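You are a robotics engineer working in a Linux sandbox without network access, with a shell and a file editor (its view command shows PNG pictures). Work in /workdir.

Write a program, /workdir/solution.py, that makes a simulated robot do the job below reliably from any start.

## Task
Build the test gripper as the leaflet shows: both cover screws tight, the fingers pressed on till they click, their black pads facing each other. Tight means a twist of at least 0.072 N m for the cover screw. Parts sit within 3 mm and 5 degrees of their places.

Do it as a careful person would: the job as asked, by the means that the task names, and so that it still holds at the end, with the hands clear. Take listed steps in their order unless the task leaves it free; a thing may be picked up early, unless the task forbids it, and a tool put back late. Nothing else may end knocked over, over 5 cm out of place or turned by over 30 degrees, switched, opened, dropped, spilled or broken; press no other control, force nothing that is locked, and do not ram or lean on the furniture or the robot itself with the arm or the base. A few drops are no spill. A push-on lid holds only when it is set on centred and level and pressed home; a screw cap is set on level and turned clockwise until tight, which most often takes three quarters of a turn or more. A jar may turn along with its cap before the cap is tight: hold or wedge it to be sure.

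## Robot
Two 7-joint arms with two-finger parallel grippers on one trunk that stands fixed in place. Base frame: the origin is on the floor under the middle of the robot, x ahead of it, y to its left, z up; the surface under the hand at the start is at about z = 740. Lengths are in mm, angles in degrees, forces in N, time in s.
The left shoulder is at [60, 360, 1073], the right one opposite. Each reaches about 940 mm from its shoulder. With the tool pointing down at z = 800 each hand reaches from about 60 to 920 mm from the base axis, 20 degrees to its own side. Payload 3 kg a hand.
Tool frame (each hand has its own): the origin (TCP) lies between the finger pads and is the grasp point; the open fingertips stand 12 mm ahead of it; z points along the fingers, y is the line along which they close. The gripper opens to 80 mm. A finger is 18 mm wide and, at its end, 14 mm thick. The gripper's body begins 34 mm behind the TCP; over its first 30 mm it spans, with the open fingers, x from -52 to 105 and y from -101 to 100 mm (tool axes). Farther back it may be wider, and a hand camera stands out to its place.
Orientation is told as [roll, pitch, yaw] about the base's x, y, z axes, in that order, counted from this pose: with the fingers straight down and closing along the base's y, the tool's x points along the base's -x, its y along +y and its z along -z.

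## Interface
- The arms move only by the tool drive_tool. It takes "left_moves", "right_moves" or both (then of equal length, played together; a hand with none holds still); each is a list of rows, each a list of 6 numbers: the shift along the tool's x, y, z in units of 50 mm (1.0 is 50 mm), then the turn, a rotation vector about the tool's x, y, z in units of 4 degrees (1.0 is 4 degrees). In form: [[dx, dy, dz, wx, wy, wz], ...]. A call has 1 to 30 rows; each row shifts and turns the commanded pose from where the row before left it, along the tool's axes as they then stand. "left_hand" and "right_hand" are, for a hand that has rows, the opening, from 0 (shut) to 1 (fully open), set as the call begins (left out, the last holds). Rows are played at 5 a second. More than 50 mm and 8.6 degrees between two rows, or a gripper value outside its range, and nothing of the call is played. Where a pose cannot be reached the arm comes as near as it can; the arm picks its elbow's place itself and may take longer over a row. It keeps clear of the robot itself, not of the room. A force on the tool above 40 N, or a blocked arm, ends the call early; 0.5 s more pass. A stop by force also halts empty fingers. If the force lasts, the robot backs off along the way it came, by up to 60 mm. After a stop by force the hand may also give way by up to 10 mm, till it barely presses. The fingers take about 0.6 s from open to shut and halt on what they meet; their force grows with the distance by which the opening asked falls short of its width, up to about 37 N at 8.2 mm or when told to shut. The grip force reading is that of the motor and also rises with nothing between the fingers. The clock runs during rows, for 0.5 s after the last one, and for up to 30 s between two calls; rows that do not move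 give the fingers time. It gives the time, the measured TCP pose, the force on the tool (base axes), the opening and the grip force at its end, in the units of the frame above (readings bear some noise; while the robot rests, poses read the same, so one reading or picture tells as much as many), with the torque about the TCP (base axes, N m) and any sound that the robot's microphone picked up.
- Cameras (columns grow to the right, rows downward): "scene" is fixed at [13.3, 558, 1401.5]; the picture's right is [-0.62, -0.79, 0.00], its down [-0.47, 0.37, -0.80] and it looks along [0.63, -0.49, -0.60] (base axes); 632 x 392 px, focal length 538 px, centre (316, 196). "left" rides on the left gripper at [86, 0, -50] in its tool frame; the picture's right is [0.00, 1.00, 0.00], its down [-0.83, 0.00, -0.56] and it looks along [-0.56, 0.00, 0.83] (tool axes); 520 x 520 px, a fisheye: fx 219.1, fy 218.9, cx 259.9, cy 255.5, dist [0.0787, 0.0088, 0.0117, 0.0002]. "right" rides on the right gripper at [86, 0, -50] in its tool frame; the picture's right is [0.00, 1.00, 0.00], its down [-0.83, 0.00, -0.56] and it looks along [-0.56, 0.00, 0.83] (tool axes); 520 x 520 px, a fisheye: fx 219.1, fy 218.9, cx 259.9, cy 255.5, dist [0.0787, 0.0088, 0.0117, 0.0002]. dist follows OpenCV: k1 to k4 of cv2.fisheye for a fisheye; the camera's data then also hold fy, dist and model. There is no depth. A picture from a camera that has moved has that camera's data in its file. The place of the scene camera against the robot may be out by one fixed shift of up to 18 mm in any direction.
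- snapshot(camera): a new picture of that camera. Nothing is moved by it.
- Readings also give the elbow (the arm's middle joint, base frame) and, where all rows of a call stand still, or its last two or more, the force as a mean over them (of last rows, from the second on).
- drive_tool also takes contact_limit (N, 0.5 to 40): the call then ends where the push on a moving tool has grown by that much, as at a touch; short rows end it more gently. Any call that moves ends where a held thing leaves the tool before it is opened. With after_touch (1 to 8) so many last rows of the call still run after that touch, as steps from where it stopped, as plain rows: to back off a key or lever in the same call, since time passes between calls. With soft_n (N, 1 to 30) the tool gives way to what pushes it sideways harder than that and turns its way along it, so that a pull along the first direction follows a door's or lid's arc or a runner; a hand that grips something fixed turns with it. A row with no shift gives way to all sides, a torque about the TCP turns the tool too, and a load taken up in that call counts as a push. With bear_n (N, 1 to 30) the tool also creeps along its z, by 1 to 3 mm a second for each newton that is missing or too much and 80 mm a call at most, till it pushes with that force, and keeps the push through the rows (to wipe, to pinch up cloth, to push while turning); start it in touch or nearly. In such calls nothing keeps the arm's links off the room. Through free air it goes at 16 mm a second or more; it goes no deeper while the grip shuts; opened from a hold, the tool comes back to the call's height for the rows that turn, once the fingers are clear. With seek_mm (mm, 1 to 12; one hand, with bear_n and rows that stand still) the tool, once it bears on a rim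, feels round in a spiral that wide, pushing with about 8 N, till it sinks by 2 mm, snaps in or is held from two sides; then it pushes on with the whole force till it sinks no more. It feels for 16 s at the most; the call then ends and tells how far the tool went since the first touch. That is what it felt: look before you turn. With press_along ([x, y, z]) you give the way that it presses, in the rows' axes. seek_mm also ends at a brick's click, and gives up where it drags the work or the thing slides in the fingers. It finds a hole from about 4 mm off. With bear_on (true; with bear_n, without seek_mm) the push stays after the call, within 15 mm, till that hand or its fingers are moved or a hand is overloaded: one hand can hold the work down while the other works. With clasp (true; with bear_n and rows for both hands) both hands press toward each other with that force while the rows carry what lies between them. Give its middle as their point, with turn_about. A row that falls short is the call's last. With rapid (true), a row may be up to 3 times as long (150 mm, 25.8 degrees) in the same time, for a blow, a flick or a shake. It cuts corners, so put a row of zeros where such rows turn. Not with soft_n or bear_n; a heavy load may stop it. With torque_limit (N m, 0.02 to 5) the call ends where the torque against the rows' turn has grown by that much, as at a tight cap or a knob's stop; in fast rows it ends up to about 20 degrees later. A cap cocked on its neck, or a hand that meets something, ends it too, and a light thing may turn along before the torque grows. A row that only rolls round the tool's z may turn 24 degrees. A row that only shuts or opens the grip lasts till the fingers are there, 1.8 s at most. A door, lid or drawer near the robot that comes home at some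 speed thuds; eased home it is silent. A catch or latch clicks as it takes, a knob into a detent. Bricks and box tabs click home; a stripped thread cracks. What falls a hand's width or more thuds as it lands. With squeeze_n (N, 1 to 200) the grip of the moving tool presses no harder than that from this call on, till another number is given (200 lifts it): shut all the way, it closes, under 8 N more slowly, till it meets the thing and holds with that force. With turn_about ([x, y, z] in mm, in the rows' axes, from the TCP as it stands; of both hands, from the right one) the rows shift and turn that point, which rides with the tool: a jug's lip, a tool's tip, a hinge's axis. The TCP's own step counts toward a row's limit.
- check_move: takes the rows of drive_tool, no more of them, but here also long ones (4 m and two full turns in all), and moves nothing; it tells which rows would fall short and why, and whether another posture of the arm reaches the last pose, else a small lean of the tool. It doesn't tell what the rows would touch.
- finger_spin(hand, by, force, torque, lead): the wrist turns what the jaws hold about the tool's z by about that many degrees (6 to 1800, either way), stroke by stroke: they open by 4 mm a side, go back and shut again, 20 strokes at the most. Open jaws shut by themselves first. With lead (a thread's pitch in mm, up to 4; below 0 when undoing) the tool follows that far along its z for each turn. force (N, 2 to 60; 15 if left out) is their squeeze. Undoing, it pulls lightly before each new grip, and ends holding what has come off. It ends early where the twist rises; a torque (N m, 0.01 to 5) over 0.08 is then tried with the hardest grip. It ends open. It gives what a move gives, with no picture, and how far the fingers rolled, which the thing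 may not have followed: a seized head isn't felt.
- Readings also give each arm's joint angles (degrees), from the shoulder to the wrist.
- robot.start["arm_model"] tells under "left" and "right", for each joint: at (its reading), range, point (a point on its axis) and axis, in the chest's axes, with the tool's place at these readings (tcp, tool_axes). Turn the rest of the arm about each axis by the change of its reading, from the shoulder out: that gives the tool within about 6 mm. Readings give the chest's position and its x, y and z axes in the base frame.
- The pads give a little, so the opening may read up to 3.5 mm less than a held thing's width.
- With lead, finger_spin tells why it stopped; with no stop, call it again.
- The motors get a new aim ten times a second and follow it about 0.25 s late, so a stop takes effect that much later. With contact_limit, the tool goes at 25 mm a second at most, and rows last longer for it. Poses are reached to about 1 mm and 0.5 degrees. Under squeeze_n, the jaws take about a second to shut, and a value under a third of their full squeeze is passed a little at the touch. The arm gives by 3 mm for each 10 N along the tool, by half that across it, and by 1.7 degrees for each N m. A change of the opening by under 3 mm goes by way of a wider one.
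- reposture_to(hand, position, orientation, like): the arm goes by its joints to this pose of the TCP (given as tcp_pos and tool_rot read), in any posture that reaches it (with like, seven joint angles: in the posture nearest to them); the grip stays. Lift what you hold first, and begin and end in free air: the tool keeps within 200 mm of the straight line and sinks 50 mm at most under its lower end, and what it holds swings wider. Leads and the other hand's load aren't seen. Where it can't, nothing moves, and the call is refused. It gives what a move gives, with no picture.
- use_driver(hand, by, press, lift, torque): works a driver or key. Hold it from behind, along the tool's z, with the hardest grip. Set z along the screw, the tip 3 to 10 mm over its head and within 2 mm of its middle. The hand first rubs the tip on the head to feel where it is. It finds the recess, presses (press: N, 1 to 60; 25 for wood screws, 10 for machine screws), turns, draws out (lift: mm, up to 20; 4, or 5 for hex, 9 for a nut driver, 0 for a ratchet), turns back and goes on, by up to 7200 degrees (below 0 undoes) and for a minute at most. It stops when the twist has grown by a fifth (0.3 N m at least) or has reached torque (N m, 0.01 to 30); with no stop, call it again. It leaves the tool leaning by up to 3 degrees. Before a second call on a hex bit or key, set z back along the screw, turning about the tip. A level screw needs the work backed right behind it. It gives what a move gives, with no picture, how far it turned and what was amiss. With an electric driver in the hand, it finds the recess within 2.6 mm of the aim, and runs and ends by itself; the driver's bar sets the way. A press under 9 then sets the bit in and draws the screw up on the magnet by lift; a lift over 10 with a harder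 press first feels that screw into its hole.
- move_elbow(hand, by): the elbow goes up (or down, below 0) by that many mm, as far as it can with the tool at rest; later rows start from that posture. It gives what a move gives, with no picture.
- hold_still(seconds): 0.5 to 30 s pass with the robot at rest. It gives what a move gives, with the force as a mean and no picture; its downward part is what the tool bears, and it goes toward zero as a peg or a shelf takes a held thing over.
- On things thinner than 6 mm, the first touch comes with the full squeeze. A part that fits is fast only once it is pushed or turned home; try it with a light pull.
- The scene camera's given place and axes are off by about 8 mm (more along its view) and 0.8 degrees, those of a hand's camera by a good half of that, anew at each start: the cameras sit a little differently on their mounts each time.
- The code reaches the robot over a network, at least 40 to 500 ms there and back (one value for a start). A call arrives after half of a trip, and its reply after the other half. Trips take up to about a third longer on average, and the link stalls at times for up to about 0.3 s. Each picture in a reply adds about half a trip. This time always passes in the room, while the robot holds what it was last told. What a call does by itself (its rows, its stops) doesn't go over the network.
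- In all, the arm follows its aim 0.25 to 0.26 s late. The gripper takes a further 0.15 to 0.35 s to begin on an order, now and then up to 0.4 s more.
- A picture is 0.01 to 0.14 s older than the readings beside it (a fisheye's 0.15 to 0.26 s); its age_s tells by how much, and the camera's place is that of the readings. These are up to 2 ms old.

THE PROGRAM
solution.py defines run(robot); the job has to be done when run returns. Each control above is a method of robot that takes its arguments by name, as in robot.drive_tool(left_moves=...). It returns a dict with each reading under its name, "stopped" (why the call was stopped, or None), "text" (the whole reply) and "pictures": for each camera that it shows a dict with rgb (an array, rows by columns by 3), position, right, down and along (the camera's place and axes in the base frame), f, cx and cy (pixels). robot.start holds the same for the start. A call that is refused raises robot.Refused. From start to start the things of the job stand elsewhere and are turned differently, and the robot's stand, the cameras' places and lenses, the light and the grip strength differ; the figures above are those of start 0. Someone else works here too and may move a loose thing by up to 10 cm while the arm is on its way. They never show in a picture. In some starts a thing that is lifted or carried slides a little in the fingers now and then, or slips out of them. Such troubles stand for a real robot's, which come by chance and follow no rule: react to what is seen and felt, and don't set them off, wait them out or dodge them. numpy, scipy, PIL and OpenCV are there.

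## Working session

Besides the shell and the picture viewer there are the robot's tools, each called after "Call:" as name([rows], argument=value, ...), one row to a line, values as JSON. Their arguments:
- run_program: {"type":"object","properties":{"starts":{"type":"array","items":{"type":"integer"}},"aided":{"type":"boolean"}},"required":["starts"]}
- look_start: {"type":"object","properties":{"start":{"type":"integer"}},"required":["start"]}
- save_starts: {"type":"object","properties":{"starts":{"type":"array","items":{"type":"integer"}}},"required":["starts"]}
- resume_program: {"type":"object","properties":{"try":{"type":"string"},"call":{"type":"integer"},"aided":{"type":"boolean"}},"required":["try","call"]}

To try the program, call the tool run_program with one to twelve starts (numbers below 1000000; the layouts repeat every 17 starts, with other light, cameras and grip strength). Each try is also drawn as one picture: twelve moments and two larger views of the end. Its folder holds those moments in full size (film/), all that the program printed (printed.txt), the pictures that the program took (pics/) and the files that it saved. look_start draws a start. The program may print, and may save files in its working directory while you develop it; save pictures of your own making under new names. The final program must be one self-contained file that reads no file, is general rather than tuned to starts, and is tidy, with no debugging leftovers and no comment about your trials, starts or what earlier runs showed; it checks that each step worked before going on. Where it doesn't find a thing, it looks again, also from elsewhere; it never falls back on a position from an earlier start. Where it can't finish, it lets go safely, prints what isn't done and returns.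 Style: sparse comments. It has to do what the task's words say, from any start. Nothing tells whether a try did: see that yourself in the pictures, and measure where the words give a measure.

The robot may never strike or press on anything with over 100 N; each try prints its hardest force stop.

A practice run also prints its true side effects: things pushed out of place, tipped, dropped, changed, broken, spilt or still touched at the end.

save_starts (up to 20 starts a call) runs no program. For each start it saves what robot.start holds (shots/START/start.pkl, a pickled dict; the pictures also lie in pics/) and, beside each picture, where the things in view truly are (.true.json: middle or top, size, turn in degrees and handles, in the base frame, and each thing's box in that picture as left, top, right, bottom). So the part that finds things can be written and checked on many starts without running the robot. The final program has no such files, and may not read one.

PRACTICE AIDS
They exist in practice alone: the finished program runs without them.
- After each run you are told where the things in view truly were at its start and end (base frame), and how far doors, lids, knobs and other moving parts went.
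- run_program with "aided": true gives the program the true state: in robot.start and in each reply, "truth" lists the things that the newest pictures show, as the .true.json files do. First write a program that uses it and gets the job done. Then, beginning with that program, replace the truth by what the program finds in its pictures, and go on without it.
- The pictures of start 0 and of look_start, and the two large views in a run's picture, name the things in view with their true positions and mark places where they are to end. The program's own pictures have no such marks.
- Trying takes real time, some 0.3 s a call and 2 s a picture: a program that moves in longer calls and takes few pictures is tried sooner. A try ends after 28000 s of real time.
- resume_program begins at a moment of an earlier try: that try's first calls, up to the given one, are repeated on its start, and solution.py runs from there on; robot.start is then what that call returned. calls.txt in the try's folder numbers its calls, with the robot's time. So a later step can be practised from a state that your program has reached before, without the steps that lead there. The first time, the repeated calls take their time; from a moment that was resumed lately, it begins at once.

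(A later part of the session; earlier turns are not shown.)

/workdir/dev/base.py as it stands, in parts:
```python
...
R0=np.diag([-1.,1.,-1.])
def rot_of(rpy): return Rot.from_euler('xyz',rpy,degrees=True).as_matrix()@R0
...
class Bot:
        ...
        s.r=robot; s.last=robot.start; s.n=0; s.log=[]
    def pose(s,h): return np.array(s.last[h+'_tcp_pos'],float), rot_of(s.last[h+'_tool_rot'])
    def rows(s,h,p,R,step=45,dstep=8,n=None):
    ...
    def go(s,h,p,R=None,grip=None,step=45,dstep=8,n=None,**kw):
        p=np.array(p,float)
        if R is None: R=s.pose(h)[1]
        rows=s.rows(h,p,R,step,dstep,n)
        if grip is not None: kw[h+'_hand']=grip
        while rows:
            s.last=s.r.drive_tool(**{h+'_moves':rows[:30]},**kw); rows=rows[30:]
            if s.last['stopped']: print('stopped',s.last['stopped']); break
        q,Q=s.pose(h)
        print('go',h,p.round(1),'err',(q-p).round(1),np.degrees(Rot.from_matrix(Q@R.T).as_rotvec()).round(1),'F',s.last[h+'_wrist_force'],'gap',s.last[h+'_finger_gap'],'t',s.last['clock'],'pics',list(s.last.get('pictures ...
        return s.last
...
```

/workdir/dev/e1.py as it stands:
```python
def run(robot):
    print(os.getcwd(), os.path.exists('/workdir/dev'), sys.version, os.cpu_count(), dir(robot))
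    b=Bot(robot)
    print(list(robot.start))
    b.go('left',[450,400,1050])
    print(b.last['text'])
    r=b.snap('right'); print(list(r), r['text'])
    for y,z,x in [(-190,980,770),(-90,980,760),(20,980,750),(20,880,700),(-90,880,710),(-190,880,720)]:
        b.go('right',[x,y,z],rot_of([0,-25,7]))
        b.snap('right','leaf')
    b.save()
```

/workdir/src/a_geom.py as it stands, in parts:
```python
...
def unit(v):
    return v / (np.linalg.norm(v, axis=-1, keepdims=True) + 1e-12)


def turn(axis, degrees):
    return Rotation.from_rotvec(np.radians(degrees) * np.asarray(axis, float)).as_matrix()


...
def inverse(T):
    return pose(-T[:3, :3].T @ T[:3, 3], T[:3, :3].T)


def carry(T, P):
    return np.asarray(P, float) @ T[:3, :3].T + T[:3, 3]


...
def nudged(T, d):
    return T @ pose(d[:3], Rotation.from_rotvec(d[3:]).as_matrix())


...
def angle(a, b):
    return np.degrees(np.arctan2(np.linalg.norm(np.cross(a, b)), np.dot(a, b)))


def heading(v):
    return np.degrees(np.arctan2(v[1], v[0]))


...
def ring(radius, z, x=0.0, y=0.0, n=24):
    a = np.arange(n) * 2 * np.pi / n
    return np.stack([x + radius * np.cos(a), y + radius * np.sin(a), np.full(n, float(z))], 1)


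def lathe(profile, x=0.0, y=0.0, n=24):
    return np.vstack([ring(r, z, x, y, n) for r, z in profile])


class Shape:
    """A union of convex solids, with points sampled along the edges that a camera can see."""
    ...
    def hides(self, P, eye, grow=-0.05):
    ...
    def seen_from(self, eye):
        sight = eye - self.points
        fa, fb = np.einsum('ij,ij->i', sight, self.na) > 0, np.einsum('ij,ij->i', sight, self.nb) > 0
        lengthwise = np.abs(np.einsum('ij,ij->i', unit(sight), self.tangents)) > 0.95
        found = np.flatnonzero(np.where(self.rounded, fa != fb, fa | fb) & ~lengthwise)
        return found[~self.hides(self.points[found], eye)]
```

View /tmp/a.png

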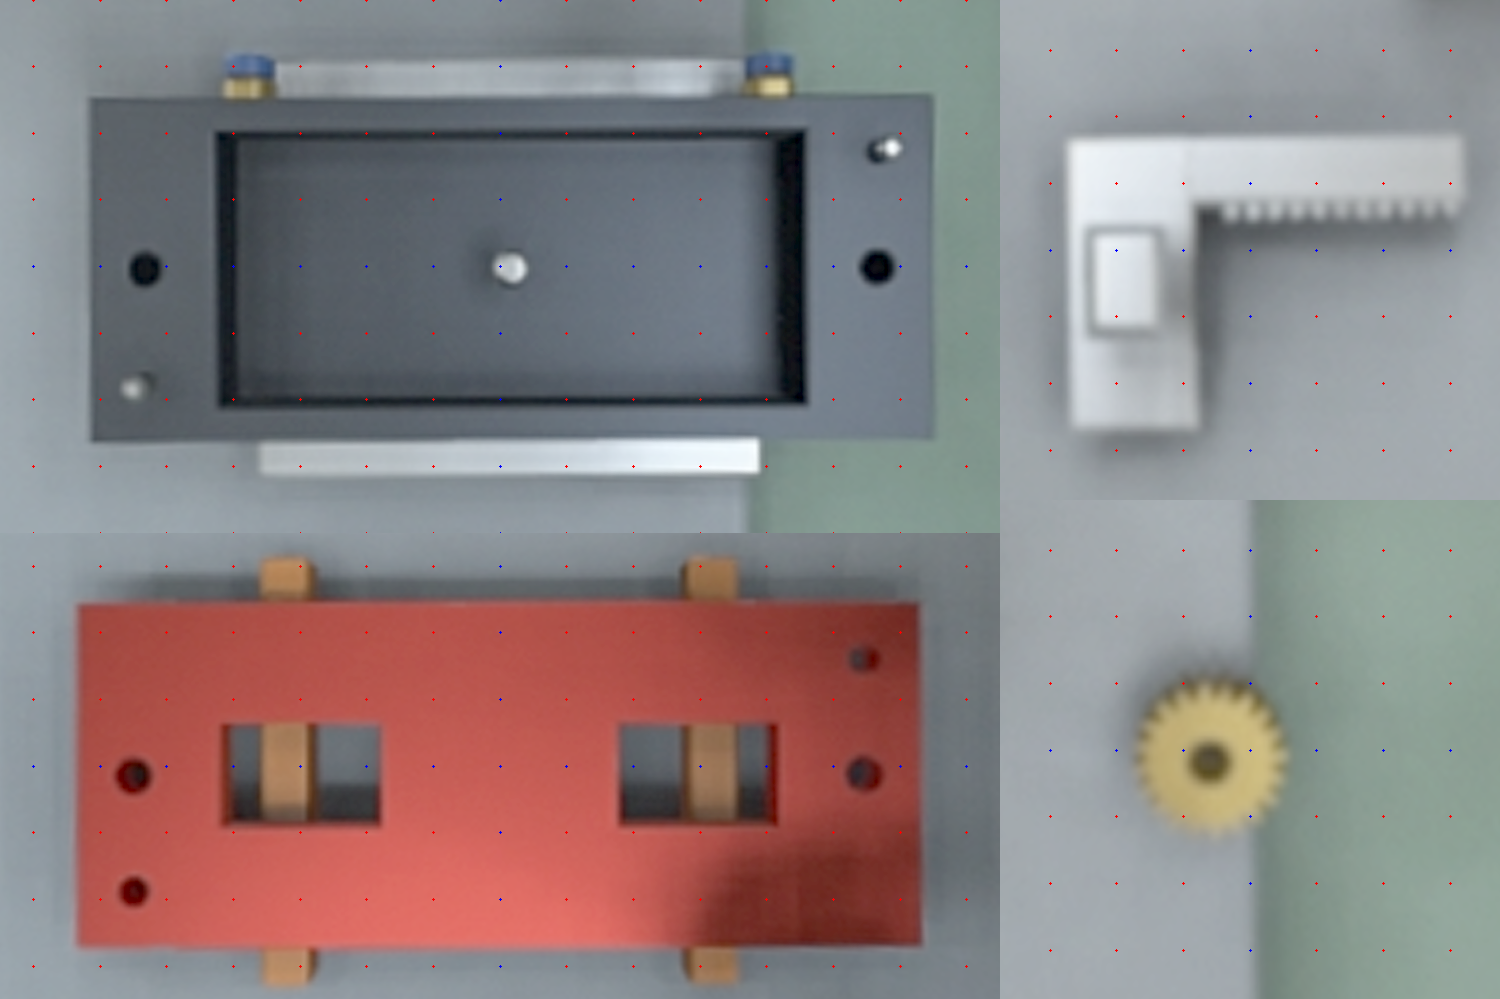

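```bash
cd /workdir && cat > src/b_shapes.py <<'EOF'


# ---------------------------------------------------------------- the kit, in mm

def rectangle(x0, x1, y0, y1, z):
    return np.array([(x0, y0, z), (x1, y0, z), (x1, y1, z), (x0, y1, z)], float)


SCREW_X, POST_X, POCKET, BODY_HEIGHT, COVER_THICK = 57.0, 35.0, 12.0, 47.0, 6.0

# Body: the origin is the middle of its top face, x its long way.
BODY = Shape(
    [box(-66, 66, -27, 27, -36, -POCKET), box(-66, -46, -27, 27, -POCKET, 0), box(46, 66, -27, 27, -POCKET, 0),
     box(-46, 46, 21.4, 27, -POCKET, 0), box(-46, 46, -27, -21.4, -POCKET, 0),
     box(-50, 50, -42, 42, -BODY_HEIGHT, -40), box(-30, 30, -20, 20, -40, -36)],
    [(ring(2.5, 0, s * SCREW_X, 0, 10), Z) for s in (-1, 1)], step=3.0)

# Cover: the origin is the middle of its underside.
COVER = Shape(
    [box(-66, 66, s * 8, s * 27, 0, 6) for s in (-1, 1)] + [box(s * 43.5, s * 66, -8, 8, 0, 6) for s in (-1, 1)]
    + [box(-18.5, 18.5, -8, 8, 0, 6)],
    [(ring(r, 6, s * SCREW_X, s * y, 10), Z) for s in (-1, 1) for r, y in ((2.75, 0), (2.2, 18))], step=3.0)

# Rack: the origin is under its post, x runs along its toothed arm.
RACK = Shape(
    [box(-9, 9, -21, 21, 0, 11), box(9, 48, 10.5, 21, 0, 11),
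     np.vstack([box(-5, 5, -7, 7, 11, 32), rectangle(-4, 4, -6, 6, 34)])], step=1.5)

# Finger: the origin is under its socket, x points the way its pad faces.
FINGER = Shape(
    [box(-9.5, 9.5, -11.5, 11.5, 0, 22), np.vstack([rectangle(-9.5, 9.5, -9.5, 9.5, 22), rectangle(1.5, 9.5, -9.5, 9.5, 66)]),
     box(9.5, 12, -8.5, 8.5, 40, 64)], step=1.5)

PINION = Shape([lathe([(9.7, 0), (9.7, 11)])], [(ring(2.75, 11, n=12), Z), (ring(2.75, 0, n=12), -Z)], step=1.5)

# Screw: the origin is its tip.
SCREW = Shape([lathe([(2.3, 0), (2.3, 14)], n=16), lathe([(4.5, 14), (4.5, 16.5), (3.5, 18)], n=16)], step=1.0)
EOF
cat > src/c_vision.py <<'EOF'


# ---------------------------------------------------------------- pictures

class Camera:
    """How a camera really sits against the place that its pictures report."""

    def __init__(self, name):
        self.name = name
        self.error = np.zeros(6)


class View:
    def __init__(self, picture, camera, tools, gaps):
        self.camera, self.tools, self.gaps = camera, tools, gaps
        self.rgb = picture['rgb']
        self.told = pose(picture['position'], Rotation.from_matrix(
            np.stack([picture['right'], picture['down'], picture['along']], 1)).as_matrix())
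        self.focal = np.array([picture['f'], picture.get('fy', picture['f'])])
        self.centre = np.array([picture['cx'], picture['cy']])
        self.fisheye = picture['dist'] if picture.get('model') == 'fisheye' else None
        self.slopes = None

    @property
    def pose(self):
        return nudged(self.told, self.camera.error)

    def bend(self, t):
        k, s = self.fisheye, t * t
        return t * (1 + s * (k[0] + s * (k[1] + s * (k[2] + s * k[3]))))

    def pixels(self, C):
        """Pixels of points given in the camera's own axes."""
        if self.fisheye is None:
            return C[..., :2] / np.maximum(C[..., 2:], 1e-3) * self.focal + self.centre
        r = np.linalg.norm(C[..., :2], axis=-1, keepdims=True) + 1e-9
        return self.bend(np.minimum(np.arctan2(r, C[..., 2:]), 1.6)) * C[..., :2] / r * self.focal + self.centre

    def project(self, P):
        return self.pixels(carry(inverse(self.pose), P))

    def rays(self, uv):
        """Directions through pixels, in the camera's own axes."""
        xy = (np.asarray(uv, float) - self.centre) / self.focal
        r = np.linalg.norm(xy, axis=-1, keepdims=True) + 1e-12
        if self.fisheye is None:
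            t = np.arctan(r)
        else:
            table = np.linspace(0, 1.6, 1601)
            t = np.interp(r, self.bend(table), table)
        return np.concatenate([np.sin(t) * xy / r, np.cos(t)], -1)

    def inside(self, uv, margin=3):
        h, w = self.rgb.shape[:2]
        ok = (uv > margin).all(-1) & (uv < np.array([w, h]) - 1 - margin).all(-1)
        if self.fisheye is not None:
            ok &= np.linalg.norm(uv - self.centre, axis=-1) < 255 - margin
        return ok

    def gradients(self):
        if self.slopes is None:
            image = cv2.GaussianBlur(self.rgb.astype(np.float32), (0, 0), 0.6)
            light = cv2.GaussianBlur(image.mean(2), (0, 0), 4)[..., None]
            self.slopes = [cv2.Scharr(image, -1, i, 1 - i) / 32 * np.sqrt(140 / (light + 20)) for i in (1, 0)]
        return self.slopes

    def sharpness(self, uv, normals):
        """Strength of an edge across the normals, less that along them."""
        gx, gy = (sample(g, uv) for g in self.gradients())
        nx, ny = normals[..., :1], normals[..., 1:]
        return np.linalg.norm(gx * nx + gy * ny, axis=-1), np.linalg.norm(gy * nx - gx * ny, axis=-1)


def sample(image, uv):
    flat = np.asarray(uv, np.float32).reshape(-1, 2)
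    n = len(flat)
    padded = np.zeros((n // 1024 + 1, 1024, 2), np.float32)
    padded.reshape(-1, 2)[:n] = flat
    values = cv2.remap(image, padded, None, cv2.INTER_LINEAR)
    return values.reshape((-1,) + image.shape[2:])[:n].reshape(uv.shape[:-1] + image.shape[2:])


class Thing:
    def __init__(self, kind, shape, T, hand=None):
        self.kind, self.shape, self.T, self.hand = kind, shape, T, hand

    def place(self, view):
        """Its pose in the base frame when the picture was taken; T is in the tool frame while a hand holds it."""
        return view.tools[self.hand] @ self.T if self.hand else self.T


def outline(view, thing, others=()):
    """The thing's edge points that the view shows: their indices, pixels and normals in the picture."""
    camera = view.pose
    T = inverse(camera) @ thing.place(view)
    shown = thing.shape.seen_from(inverse(T)[:3, 3])
    P = thing.shape.points[shown]
    uv = view.pixels(carry(T, P))
    keep = view.inside(uv)
    for other in others:
        if other is not thing and keep.any():
            back = inverse(other.place(view))
            keep &= ~other.shape.hides(carry(back @ thing.place(view), P), carry(back, camera[:3, 3]), 0.0 - 0.05)
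    shown, uv = shown[keep], uv[keep]
    way = unit(view.pixels(carry(T, P[keep] + 0.1 * thing.shape.tangents[shown])) - uv)
    return shown, uv, way[:, ::-1] * (1, -1)


def find_edges(view, uv, normals, span):
    """Offsets along the normals to the likeliest edges within span pixels, and how clear these are."""
    step = 0.5 if span < 8 else 1.0
    offsets = np.arange(-span - step, span + 1.5 * step, step)
    across, along = view.sharpness(uv[:, None] + offsets[:, None] * normals[:, None], normals[:, None])
    mid = across[:, 1:-1]
    peak = (mid > across[:, :-2]) & (mid >= across[:, 2:]) & (mid > 1.5 * along[:, 1:-1])
    merit = peak * mid / (mid + 12) * np.exp(-(offsets[1:-1] / span) ** 2)
    k = merit.argmax(1)
    a, b, c = (across[np.arange(len(uv)), k + i] for i in range(3))
    found = merit.max(1) > 0
    shift = np.where(found, 0.5 * (a - c) / np.minimum(a - 2 * b + c, -1e-6), 0)
    return offsets[k + 1] + step * shift, found * b ** 2 / (b ** 2 + 25)


def constraints(view, thing, others, span):
    """Edge points of the model, and the planes through the camera in which the picture puts them."""
    shown, uv, normals = outline(view, thing, others)
    if len(shown) < 4:
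        return None
    offsets, clarity = find_edges(view, uv, normals, span)
    at = uv + offsets[:, None] * normals
    planes = unit(np.cross(view.rays(at), view.rays(at + normals[:, ::-1] * (1, -1))))
    return thing.shape.points[shown], planes, clarity, shown
EOF
cat > dev/lib.py <<'EOF'
import sys,os,glob,pickle,json,time
sys.path.insert(0,'/workdir/dev')
import numpy as np
np.set_printoptions(suppress=True,precision=2,linewidth=200)
def load(files=None):
    ns={}
    for f in files or sorted(glob.glob('/workdir/src/*.py')):
        exec(compile(open(f).read(),f,'exec'),ns)
    return ns
EOF
cat > /tmp/fit.py <<'EOF'
import sys; sys.path.insert(0,'/workdir/dev')
from lib import *
globals().update(load())
from base import rot_of
L=pickle.load(open('/workdir/runs/004_start0/log.pkl','rb'))
cams={h:Camera(h) for h in HANDS}
NOM=pose([86,0,-50],np.array([[0,1,0],[-0.827,0,-0.5621],[-0.5621,0,0.827]]).T); NOM[:3,:3]=Rotation.from_matrix(NOM[:3,:3]).as_matrix()
def mk(e,mode):
    t,c,r,l=e
    tools={h:pose(l[h+'_tcp_pos'],rot_of(l[h+'_tool_rot'])) for h in HANDS}
    v=View(r['pictures'][c],cams[c],tools,None)
    if mode=='tcp': v.told=tools[c]@NOM
    v.told0=v.told.copy(); v.own=np.zeros(6)
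    return v
def solve(pairs,spans,own=None,mount=True,verbose=True):
    things=list({id(t):t for v,t in pairs}.values()); views=list({id(v):v for v,t in pairs}.values())
    cs=list(cams.values()); n=6*(len(things)+2+len(views))
    for span in spans:
        obs=[(v,t,constraints(v,t,[],span)) for v,t in pairs]
        for it in range(3):
            H=np.eye(n)*1e-6;g=np.zeros(n);rs=[]
            for v,t,o in obs:
                if o is None: continue
                P,m,w,_=o; T=inverse(v.pose)@t.T; C=carry(T,P); s=(v.focal[0]/np.linalg.norm(C,axis=1))[:,None]
                r=(C*m).sum(1)*s[:,0]; mo=m@T[:3,:3]
                Jt=np.c_[mo,np.cross(P,mo)]*s; Jc=-np.c_[m,np.cross(C,m)]*s
                ww=w/(1+(r/max(0.4,span/5))**2)**2
                ix=np.r_[6*things.index(t)+np.arange(6),6*(len(things)+cs.index(v.camera))+np.arange(6),6*(len(things)+2+views.index(v))+np.arange(6)]
                J=np.c_[Jt,Jc,Jc]; H[np.ix_(ix,ix)]+=J.T@(J*ww[:,None]); g[ix]+=J.T@(r*ww); rs+=list(np.abs(r[w>.5]))
            for k,c in enumerate(cs):
                ix=6*(len(things)+k)+np.arange(6); p=1/np.array([5]*3+[.01]*3)**2*(1 if mount else 1e8); H[ix,ix]+=p; g[ix]+=p*c.error*mount
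            for k,v in enumerate(views):
                ix=6*(len(things)+2+k)+np.arange(6); p=1/np.array([1]*3+[.002]*3)**2/(own or 1e-4)**2; H[ix,ix]+=p; g[ix]+=p*v.own
            for k in range(len(things)): H[6*k+np.arange(6),6*k+np.arange(6)]+=[.01]*3+[10]*3
            d=-np.linalg.solve(H,g).reshape(-1,6)
            for k,t in enumerate(things): t.T=nudged(t.T,d[k])
            for k,c in enumerate(cs): c.error+=d[len(things)+k]
            for k,v in enumerate(views): v.own+=d[len(things)+2+k]; v.told=nudged(v.told0,v.own)
    if verbose: print('median',np.median(rs).round(3),[(t.kind,t.T[:3,3],round(heading(t.T[:3,0]),2),round(angle(t.T[:3,2],Z),2)) for t in things],[(c.error[:3],np.degrees(c.error[3:])) for c in cs])
def edge_report(pairs,t,span=2.5):
    S=t.shape; acc={}
    for v,tt in pairs:
        if tt.shape is not S: continue
        o=constraints(v,tt,[],span)
        if o is None: continue
        P,m,w,sh=o; T=inverse(v.pose)@tt.T; C=carry(T,P); r=(C*m).sum(1); mo=m@T[:3,:3]
        for i,k in enumerate(sh):
            tg=S.tangents[k]; tg=tg*np.sign(tg[np.abs(tg).argmax()]); foot=S.points[k]-tg*(S.points[k]@tg)
            acc.setdefault((tuple(tg.round(2)+0.),tuple(foot.round(1)+0.)),[]).append(np.r_[mo[i],r[i],w[i]])
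    for key in sorted(acc):
        a=np.array(acc[key])
        if len(a)<25: continue
        w=a[:,4].copy();d=np.zeros(3)
        for _ in range(8):
            ww=w/(1+((a[:,:3]@d+a[:,3])/.3)**2); d=-np.linalg.solve(a[:,:3].T@(a[:,:3]*ww[:,None])+np.eye(3)*.3,a[:,:3].T@(a[:,3]*ww))
        print('  dir',np.array(key[0]),'at',np.array(key[1]),'->',(np.array(key[1])+d).round(1),'n',len(a),'w %.2f'%(ww.mean()))
def overlay(pairs,name,n=4,size=380):
    ims=[]
    for v,t in pairs:
        sh,uv,nn=outline(v,t); c=v.project(carry(t.place(v),t.shape.middle)); h=np.abs(uv-c).max()+8; s=size/2/h
        m=cv2.warpAffine(v.rgb,np.array([[s,0,size/2-s*c[0]],[0,s,size/2-s*c[1]]]),(size,size),flags=cv2.INTER_CUBIC)
        m=(255*(m/255.)**0.7).astype(np.uint8)
        for p in (uv-c)*s+size/2: cv2.circle(m,(int(p[0]*16),int(p[1]*16)),12,(0,255,255),-1,cv2.LINE_AA,4)
        ims.append(m[::-1,::-1])
    while len(ims)%n: ims.append(ims[0]*0)
    cv2.imwrite(name,np.vstack([np.hstack(ims[k:k+n]) for k in range(0,len(ims),n)])[:,:,::-1])
if __name__=='__main__':
  for mode in ('tcp','cam'):
    for c in cams.values(): c.error[:]=0
    V=[mk(e,mode) for e in L]
    body=Thing('body',BODY,pose([655,-81,797],turn(Z,180))); cover=Thing('cover',COVER,pose([640,-230,758],turn(Z,-90)))
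    pairs=[(v,body) for v in V[:15]]+[(v,cover) for v in V[15:20]]
    solve(pairs,[12,8,5,3,2,2])
    solve(pairs,[3,2,2],own=1)
    print(np.std([v.own for v in V[:20]],0)*[1,1,1,57,57,57])
  edge_report(pairs,body,4); edge_report(pairs,cover)
  overlay([pairs[i] for i in (0,5,6,9,13,15)],'/tmp/a.png',3,500)
EOF
python /tmp/fit.py
```

```text
median 0.319 [('body', array([654.93, -81.03, 795.86]), np.float64(-179.75), np.float64(0.24)), ('cover', array([ 639.93, -229.88,  757.93]), np.float64(-89.88), np.float64(0.07))] [(array([0., 0., 0.]), array([0., 0., 0.])), (array([ 1.54,  0.18, -5.08]), array([-0.07,  0.1 , -0.08]))]
median 0.269 [('body', array([654.95, -80.98, 795.87]), np.float64(-179.93), np.float64(0.21)), ('cover', array([ 639.99, -229.88,  758.1 ]), np.float64(-90.05), np.float64(0.08))] [(array([0., 0., 0.]), array([0., 0., 0.])), (array([ 1.43,  0.55, -5.2 ]), array([0.03, 0.13, 0.11]))]
[0.09 0.16 0.27 0.02 0.01 0.01]
median 0.321 [('body', array([655.05, -81.06, 795.15]), np.float64(-179.78), np.float64(0.07)), ('cover', array([ 640.05, -229.87,  757.45]), np.float64(-89.84), np.float64(0.15))] [(array([0., 0., 0.]), array([0., 0., 0.])), (array([ 1.35,  0.06, -4.77]), array([-0.11,  0.16, -0.05]))]
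median 0.266 [('body', array([655.05, -81.06, 795.25]), np.float64(-179.87), np.float64(0.11)), ('cover', array([ 640.15, -229.86,  757.5 ]), np.float64(-89.98), np.float64(0.15))] [(array([0., 0., 0.]), array([0., 0., 0.])), (array([ 1.3 ,  0.61, -4.91]), array([0.05, 0.17, 0.08]))]
[0.08 0.18 0.27 0.02 0.01 0.02]
  dir [0. 0. 1.] at [-66.  27.   0.] -> [-65.9  27.    0. ] n 41 w 0.85
  dir [0. 0. 1.] at [-46.  -21.4   0. ] -> [-46.7 -22.4   0. ] n 47 w 0.36
  dir [0. 0. 1.] at [-46.   21.4   0. ] -> [-45.5  22.3   0. ] n 35 w 0.34
  dir [0. 0. 1.] at [ 46.  -21.4   0. ] -> [ 46.8 -22.5   0. ] n 31 w 0.25
  dir [0. 0. 1.] at [66. 27.  0.] -> [66.  26.8  0. ] n 46 w 0.84
  dir [0. 1. 0.] at [-66.   0.   0.] -> [-66.2   0.   -0.3] n 270 w 0.80
  dir [0. 1. 0.] at [-50.   0. -40.] -> [-49.4   0.  -37.9] n 74 w 0.53
  dir [0. 1. 0.] at [-46.   0. -12.] -> [-45.4   0.  -10.9] n 202 w 0.37
  dir [0. 1. 0.] at [-46.   0.   0.] -> [-46.1   0.   -0.2] n 210 w 0.80
  dir [0. 1. 0.] at [ 46.   0. -12.] -> [ 46.4  -0.  -12.1] n 146 w 0.58
  dir [0. 1. 0.] at [46.  0.  0.] -> [46.1  0.  -0. ] n 210 w 0.78
  dir [0. 1. 0.] at [ 50.   0. -40.] -> [ 50.1   0.  -38.7] n 74 w 0.43
  dir [0. 1. 0.] at [ 66.   0. -36.] -> [ 66.1   0.  -35.8] n 36 w 0.57
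  dir [0. 1. 0.] at [66.  0.  0.] -> [66.   0.  -0.1] n 270 w 0.83
  dir [1. 0. 0.] at [  0. -42. -47.] -> [  0.  -43.5 -47.5] n 33 w 0.53
  dir [1. 0. 0.] at [  0. -42. -40.] -> [  0.  -41.  -38.2] n 330 w 0.64
  dir [1. 0. 0.] at [  0. -27. -36.] -> [  0.  -27.  -35.4] n 88 w 0.73
  dir [1. 0. 0.] at [  0. -27.   0.] -> [  0.  -27.   -0.3] n 630 w 0.74
  dir [1. 0. 0.] at [  0.  -21.4 -12. ] -> [  0.  -21.6 -12. ] n 386 w 0.64
  dir [1. 0. 0.] at [  0.  -21.4   0. ] -> [  0.1 -21.8  -0.7] n 450 w 0.68
  dir [1. 0. 0.] at [ 0.  -2.4  0. ] -> [ 0.  -2.7 -0.2] n 30 w 0.75
  dir [1. 0. 0.] at [0.  2.4 0. ] -> [ 0.   2.6 -0.1] n 30 w 0.80
  dir [1. 0. 0.] at [  0.   21.4 -12. ] -> [  0.   21.6 -11.6] n 296 w 0.61
  dir [1. 0. 0.] at [ 0.  21.4  0. ] -> [ 0.  21.8 -0.5] n 450 w 0.66
  dir [1. 0. 0.] at [  0.  27. -36.] -> [ -0.   27.  -35.6] n 220 w 0.78
  dir [1. 0. 0.] at [ 0. 27.  0.] -> [ 0.  27.  -0.1] n 630 w 0.69
  dir [1. 0. 0.] at [  0.  42. -47.] -> [ -0.   40.7 -48.1] n 99 w 0.25
  dir [1. 0. 0.] at [  0.  42. -40.] -> [  0.   41.2 -37.9] n 429 w 0.68
  dir [0. 1. 0.] at [-66.   0.   6.] -> [-66.   -0.    5.8] n 85 w 0.92
  dir [0. 1. 0.] at [-43.5   0.    6. ] -> [-43.6  -0.    5.8] n 25 w 0.88
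  dir [0. 1. 0.] at [-18.5   0.    6. ] -> [-18.5  -0.    6.2] n 25 w 0.90
  dir [0. 1. 0.] at [18.5  0.   6. ] -> [18.6 -0.   6. ] n 25 w 0.84
  dir [0. 1. 0.] at [43.5  0.   6. ] -> [43.5 -0.   5.9] n 25 w 0.94
  dir [0. 1. 0.] at [66.  0.  6.] -> [66.  -0.   5.9] n 85 w 0.89
  dir [1. 0. 0.] at [  0. -27.   0.] -> [ -0.  -26.   -1.2] n 88 w 0.51
  dir [1. 0. 0.] at [  0. -27.   6.] -> [ -0.  -27.1   5.9] n 220 w 0.79
  dir [1. 0. 0.] at [ 0. -8.  6.] -> [-0.  -7.9  6. ] n 90 w 0.73
  dir [1. 0. 0.] at [0. 8. 0.] -> [ 0.   8.7 -0.7] n 84 w 0.51
  dir [1. 0. 0.] at [0. 8. 6.] -> [0.  7.8 6.3] n 90 w 0.65
  dir [1. 0. 0.] at [ 0. 27.  6.] -> [ 0.  27.1  5.8] n 220 w 0.84
```

View /tmp/a.png

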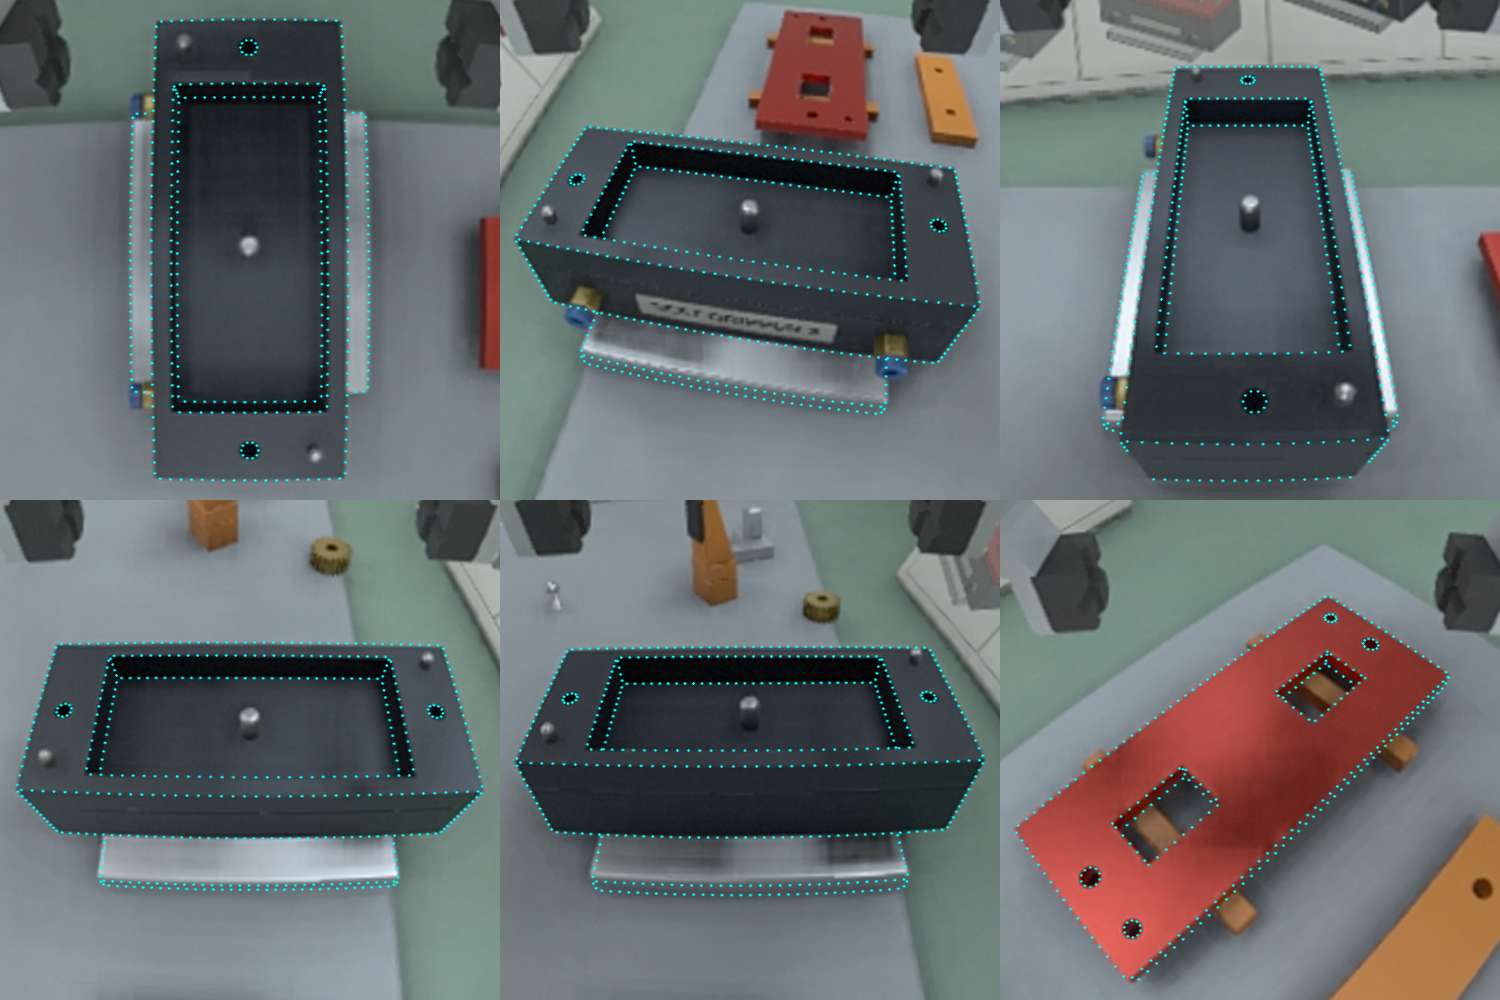

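```bash
cd /workdir && sed -i 's/57.0, 35.0, 12.0, 47.0, 6.0/57.0, 35.0, 12.0, 46.0, 6.0/; s/box(-50, 50, -42, 42, -BODY_HEIGHT, -40), box(-30, 30, -20, 20, -40, -36)\]/box(-49.5, 49.5, -41.5, 41.5, -BODY_HEIGHT, -37), box(-30, 30, -20, 20, -37, -36)]/; s/21\.4/21.6/g' src/b_shapes.py
cat > /tmp/fit2.py <<'EOF'
from fit import *
for mode in ('cam','tcp'):
    for c in cams.values(): c.error[:]=0
    V=[mk(e,mode) for e in L]
    r2=Thing('rack',RACK,pose([641,134,750],turn(Z,-160))@pose([-19.5,0,0]))
    f=Thing('finger',FINGER,pose([645,314,740],turn(Z,-7))@pose([-1,0,0]))
    pn=Thing('pinion',PINION,pose([698,45,750]))
    pairs=[(v,r2) for v in V[51:57]]+[(v,f) for v in V[40:51]]+[(v,pn) for v in V[57:60]]
    solve(pairs,[14,10,8,5,3,2,2])
    r1=Thing('rack',RACK,pose([477,299,763],turn(Z,-156)@turn([0.4,-0.9,0],13))@pose([-19.5,0,-17]))
    solve([(v,r1) for v in V[30:40]],[14,10,8,5,3,2,2],mount=False,verbose=False)
    pairs+=[(v,r1) for v in V[30:40]]
    solve(pairs,[3,2,2])
    solve(pairs,[3,2,2],own=1)
    print(np.std([v.own for v in V[30:60]],0)*[1,1,1,57,57,57])
edge_report(pairs,r2,3);print(); edge_report(pairs,f,4)
cams['right'].error[:]=[1.43,.55,-5.2,0,0.002,0.002]
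sc=Thing('screw',SCREW,pose([430,-98,750]))
sp=[(v,sc) for v in V[26:30]]; solve(sp,[5,3,2],mount=False)
overlay([pairs[i] for i in (1,3,5,8,9,13,14,18,24)]+[sp[0],sp[1],sp[3]],'/tmp/a.png',4,370)
EOF
cd /tmp; python fit2.py
```

```text
median 0.4 [('rack', array([658.14, 140.62, 748.33]), np.float64(-159.02), np.float64(1.06)), ('finger', array([642.55, 313.78, 739.31]), np.float64(-6.36), np.float64(0.53)), ('pinion', array([695.59,  42.56, 748.55]), np.float64(-16.43), np.float64(34.3))] [(array([ 2.37, -1.26,  7.27]), array([0.1 , 0.89, 0.08])), (array([0., 0., 0.]), array([0., 0., 0.]))]
median 0.447 [('rack', array([658.2 , 140.66, 748.09]), np.float64(-159.16), np.float64(1.19)), ('finger', array([642.53, 313.8 , 739.1 ]), np.float64(-6.99), np.float64(0.55)), ('pinion', array([695.71,  42.19, 748.1 ]), np.float64(-14.44), np.float64(34.5)), ('rack', array([493.14, 303.49, 743.53]), np.float64(-155.05), np.float64(12.43))] [(array([ 2.76, -1.47,  7.69]), array([0.08, 0.74, 0.26])), (array([0., 0., 0.]), array([0., 0., 0.]))]
median 0.343 [('rack', array([658.45, 140.45, 747.78]), np.float64(-159.26), np.float64(1.47)), ('finger', array([642.57, 313.8 , 739.12]), np.float64(-6.8), np.float64(0.51)), ('pinion', array([695.9 ,  41.85, 748.04]), np.float64(-11.33), np.float64(34.79)), ('rack', array([493.04, 303.49, 744.18]), np.float64(-155.36), np.float64(12.4))] [(array([ 2.85, -1.59,  7.34]), array([-0.04,  0.68,  0.36])), (array([0., 0., 0.]), array([0., 0., 0.]))]
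[0.15 0.24 0.31 0.01 0.01 0.01]
median 0.381 [('rack', array([659.33, 140.96, 749.1 ]), np.float64(-159.26), np.float64(0.7)), ('finger', array([643.73, 314.2 , 740.13]), np.float64(-6.95), np.float64(0.49)), ('pinion', array([699.65,  44.87, 749.87]), np.float64(-18.99), np.float64(8.2))] [(array([ 2.34, -1.49,  6.12]), array([-0.08,  0.9 ,  0.31])), (array([0., 0., 0.]), array([0., 0., 0.]))]
median 0.43 [('rack', array([659.29, 140.96, 749.02]), np.float64(-159.38), np.float64(0.81)), ('finger', array([643.73, 314.2 , 740.06]), np.float64(-7.49), np.float64(0.45)), ('pinion', array([699.46,  44.81, 749.68]), np.float64(-17.79), np.float64(7.03)), ('rack', array([494.67, 303.79, 744.62]), np.float64(-155.23), np.float64(12.07))] [(array([ 2.57, -1.48,  6.56]), array([-0.06,  0.82,  0.43])), (array([0., 0., 0.]), array([0., 0., 0.]))]
median 0.333 [('rack', array([659.42, 140.81, 748.89]), np.float64(-159.34), np.float64(1.07)), ('finger', array([643.8 , 314.18, 740.14]), np.float64(-6.82), np.float64(0.5)), ('pinion', array([699.33,  44.81, 749.77]), np.float64(-18.41), np.float64(6.36)), ('rack', array([494.45, 303.89, 745.33]), np.float64(-155.39), np.float64(11.97))] [(array([ 2.81, -1.21,  6.48]), array([-0.02,  0.68,  0.38])), (array([0., 0., 0.]), array([0., 0., 0.]))]
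[0.14 0.22 0.36 0.01 0.01 0.01]
  dir [0. 0. 1.] at [ -9. -21.   0.] -> [ -9.4 -20.6   0. ] n 49 w 0.30
  dir [0. 0. 1.] at [-9. 21.  0.] -> [-8.8 21.1  0. ] n 40 w 0.25
  dir [0. 0. 1.] at [-5. -7.  0.] -> [-5. -7.  0.] n 126 w 0.55
  dir [0. 0. 1.] at [-5.  7.  0.] -> [-5.  7.  0.] n 92 w 0.41
  dir [0. 0. 1.] at [ 5. -7.  0.] -> [ 5.  -7.   0.1] n 125 w 0.41
  dir [0. 0. 1.] at [5. 7. 0.] -> [4.8 7.  0. ] n 112 w 0.60
  dir [0. 0. 1.] at [  9. -21.   0.] -> [  8.9 -21.2   0. ] n 56 w 0.38
  dir [0. 0. 1.] at [ 9.  10.5  0. ] -> [ 8.5 11.1  0. ] n 35 w 0.32
  dir [0. 0. 1.] at [48.  10.5  0. ] -> [48.5 11.7  0. ] n 62 w 0.29
  dir [0. 0. 1.] at [48. 21.  0.] -> [48.3 21.1  0. ] n 42 w 0.38
  dir [0. 1. 0.] at [-9.  0.  0.] -> [-8.  -0.  -0.4] n 140 w 0.31
  dir [0. 1. 0.] at [-9.  0. 11.] -> [-9.  -0.  10.7] n 349 w 0.66
  dir [0. 1. 0.] at [-5.  0. 11.] -> [-4.9  0.  10.9] n 45 w 0.60
  dir [0. 1. 0.] at [-5.  0. 32.] -> [-5.1 -0.  31.5] n 63 w 0.33
  dir [0. 1. 0.] at [-4.  0. 34.] -> [-4.  -0.  33.7] n 128 w 0.56
  dir [0. 1. 0.] at [ 4.  0. 34.] -> [ 3.7 -0.  34.4] n 128 w 0.39
  dir [0. 1. 0.] at [ 5.  0. 11.] -> [ 4.8 -0.  10.5] n 90 w 0.47
  dir [0. 1. 0.] at [ 5.  0. 32.] -> [ 5.1 -0.  32.4] n 36 w 0.50
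  dir [0. 1. 0.] at [9. 0. 0.] -> [ 8.1  0.  -0.5] n 204 w 0.41
  dir [0. 1. 0.] at [ 9.  0. 11.] -> [ 9.2 -0.  11. ] n 278 w 0.59
  dir [0. 1. 0.] at [48.  0.  0.] -> [47.8  0.  -0. ] n 28 w 0.25
  dir [0. 1. 0.] at [48.  0. 11.] -> [48.1 -0.  11.1] n 112 w 0.51
  dir [1. 0. 0.] at [  0. -21.   0.] -> [  0.  -20.7   0.3] n 48 w 0.30
  dir [1. 0. 0.] at [  0. -21.  11.] -> [  0.  -21.   10.8] n 186 w 0.71
  dir [1. 0. 0.] at [ 0. -7. 11.] -> [ 0.  -6.9 10.6] n 54 w 0.42
  dir [1. 0. 0.] at [ 0. -6. 34.] -> [ 0.  -5.6 34.2] n 80 w 0.42
  dir [1. 0. 0.] at [ 0.  6. 34.] -> [ 0.   6.1 33.5] n 80 w 0.49
  dir [1. 0. 0.] at [ 0.  7. 11.] -> [-0.   7.  10.9] n 30 w 0.55
  dir [1. 0. 0.] at [ 0.  7. 32.] -> [-0.   7.1 31.9] n 42 w 0.30
  dir [1. 0. 0.] at [ 0.  10.5  0. ] -> [ 0.  10.7 -0.1] n 275 w 0.33
  dir [1. 0. 0.] at [ 0.  10.5 11. ] -> [ 0.1  9.3 11. ] n 411 w 0.46
  dir [1. 0. 0.] at [ 0. 21.  0.] -> [ 0.  21.   0.3] n 152 w 0.50
  dir [1. 0. 0.] at [ 0. 21. 11.] -> [-0. 21. 11.] n 590 w 0.84

  dir [0. 0. 1.] at [ -9.5 -11.5   0. ] -> [ -9.3 -11.5   0. ] n 70 w 0.82
  dir [0. 0. 1.] at [-9.5 11.5  0. ] -> [-9.1 11.5  0. ] n 84 w 0.74
  dir [0. 0. 1.] at [  9.5 -11.5   0. ] -> [  9.6 -11.5   0. ] n 56 w 0.86
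  dir [0. 0. 1.] at [ 9.5 -9.5  0. ] -> [ 9.6 -8.7  0.1] n 116 w 0.71
  dir [0. 0. 1.] at [9.5 9.5 0. ] -> [9.5 9.  0.1] n 145 w 0.64
  dir [0. 0. 1.] at [ 9.5 11.5  0. ] -> [ 9.5 11.4  0. ] n 70 w 0.86
  dir [0. 0. 1.] at [12.  -8.5  0. ] -> [12.1 -8.4  0. ] n 64 w 0.87
  dir [0. 0. 1.] at [12.   8.5  0. ] -> [12.   8.5  0. ] n 80 w 0.87
  dir [0. 1. 0.] at [-9.5  0.   0. ] -> [-9.4  0.  -0.1] n 45 w 0.76
  dir [0. 1. 0.] at [-9.5  0.  22. ] -> [-9.6  0.  23.8] n 243 w 0.55
  dir [0. 1. 0.] at [ 1.5  0.  66. ] -> [ 1.8  0.  66.2] n 132 w 0.44
  dir [0. 1. 0.] at [9.5 0.  0. ] -> [10.   0.   0.6] n 30 w 0.84
  dir [0. 1. 0.] at [ 9.5  0.  66. ] -> [ 9.4  0.  65.9] n 132 w 0.80
  dir [0. 1. 0.] at [12.  0. 64.] -> [12.3 -0.  63.2] n 110 w 0.59
  dir [0.24 0.   0.97] at [-14.1  -9.5   3.5] -> [-14.4  -9.4   3.7] n 252 w 0.49
  dir [0.24 0.   0.97] at [-14.1   9.5   3.5] -> [-14.1   9.5   3.6] n 248 w 0.59
  dir [1. 0. 0.] at [  0.  -11.5  22. ] -> [ -0.  -11.7  23.9] n 81 w 0.45
  dir [1. 0. 0.] at [ 0.  -9.5 66. ] -> [-0.  -9.6 65.6] n 55 w 0.67
  dir [1. 0. 0.] at [ 0.   9.5 22. ] -> [ 0.   9.6 22.5] n 36 w 0.22
  dir [1. 0. 0.] at [ 0.   9.5 66. ] -> [-0.   9.5 66. ] n 55 w 0.77
  dir [1. 0. 0.] at [ 0.  11.5  0. ] -> [-0.  11.6  0.1] n 36 w 0.65
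  dir [1. 0. 0.] at [ 0.  11.5 22. ] -> [ 0.  11.5 23.5] n 97 w 0.47
median 0.543 [('screw', array([429.45, -98.18, 750.65]), np.float64(-2.2), np.float64(2.14))] [(array([ 2.81, -1.21,  6.48]), array([-0.02,  0.68,  0.38])), (array([ 1.43,  0.55, -5.2 ]), array([0.  , 0.11, 0.11]))]
```

View /tmp/a.png

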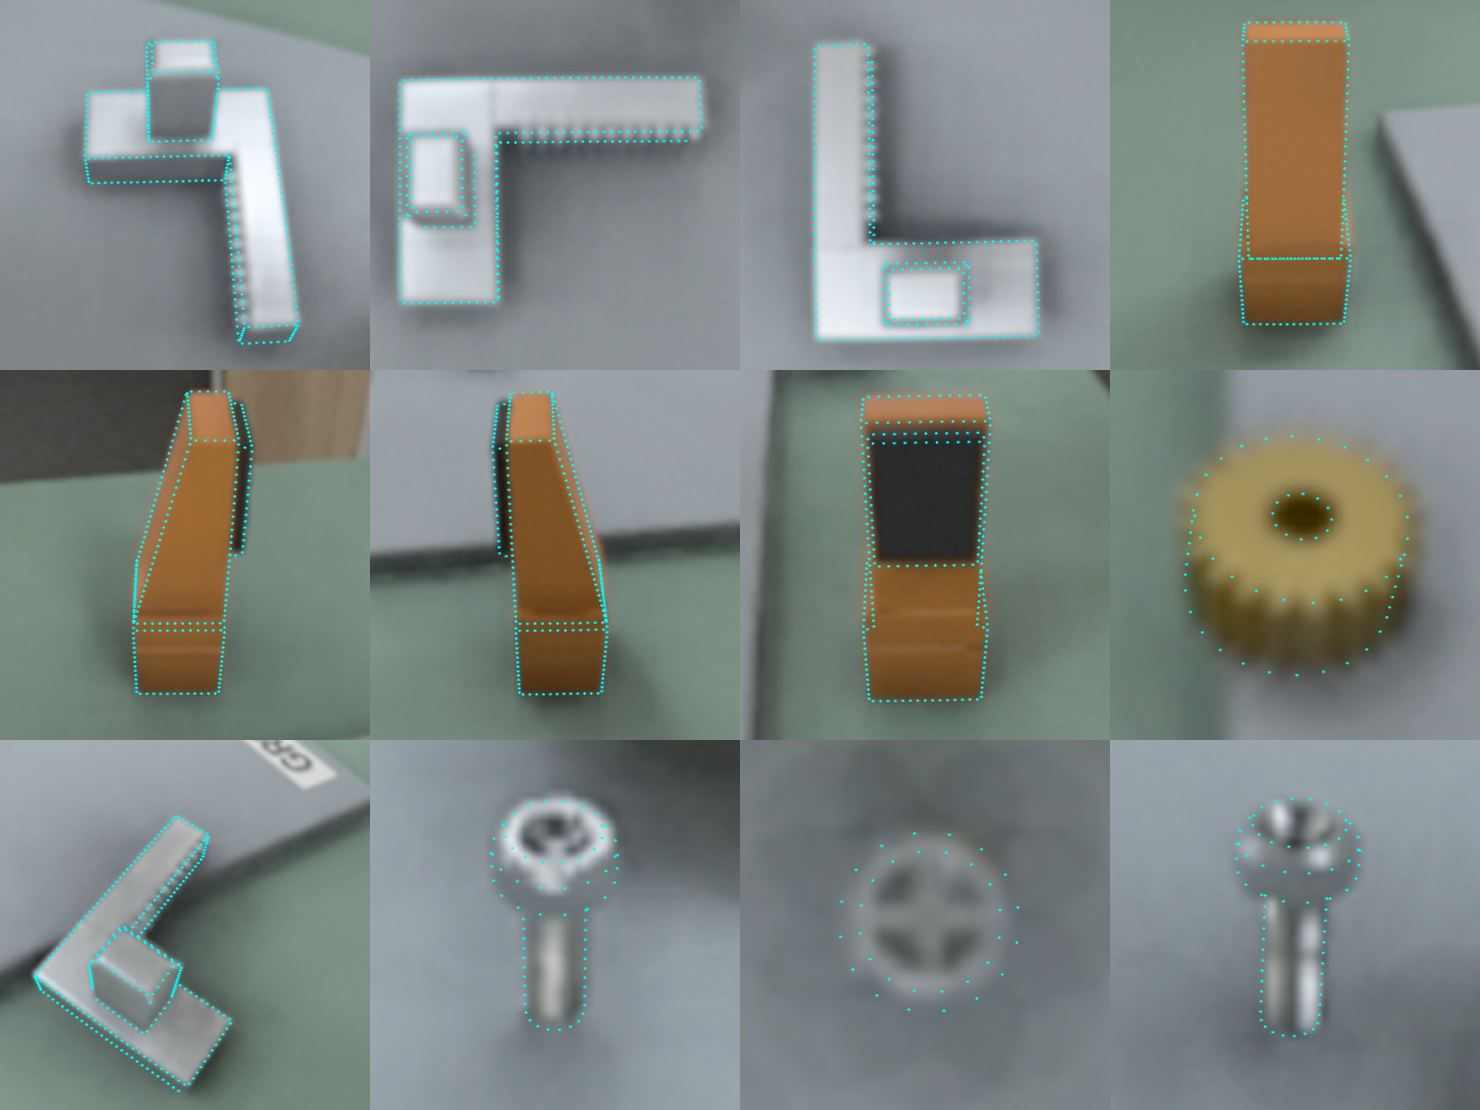

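```bash
cd /workdir && cat > solution.py <<'EOF'
import sys; sys.path.insert(0,'/workdir/dev')
from base import *
np.set_printoptions(suppress=True,precision=2,linewidth=200)
def run(robot):
    b=Bot(robot)
    b.go('right',[550,-100,900],R0)
    def st(rows,**k):
        b.last=robot.drive_tool(right_moves=rows,**k); return tuple(np.round(np.array(b.last['right_tcp_pos'])-[550,-100,900],1).tolist())+tuple(b.last['right_tool_rot'])
    print('zero',[st([[0]*6]) for i in range(4)])
    print('y+.3',[st([[0,.006,0,0,0,0]])[:3] for i in range(12)])
    print('y-.3',[st([[0,-.006,0,0,0,0]])[:3] for i in range(12)])
    print('x+2',[st([[-.04,0,0,0,0,0]])[:3] for i in range(5)])
    print('x-2',[st([[.04,0,0,0,0,0]])[:3] for i in range(5)])
    print('z-2',[st([[0,0,.04,0,0,0]])[:3] for i in range(5)])
    print('z+2',[st([[0,0,-.04,0,0,0]])[:3] for i in range(5)])
    print('back&forth',[st([[0,s,0,0,0,0],[0]*6])[:3] for s in (.6,-.6)*4])
    print('servo')
    for i in range(6):
        print(st(b.rows('right',np.array([550,-100,900.]),R0)),end=' ')
    print(b.last['clock'])
    print('noise',[(r['right_wrist_force'],r['right_torque']) for r in [robot.hold_still(seconds=s) for s in (.5,.5,.5,2,2,2)]])
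    print(robot.check_move(right_moves=[[-8,0,0,0,0,0]]))
EOF
```

```text
(no output)
```

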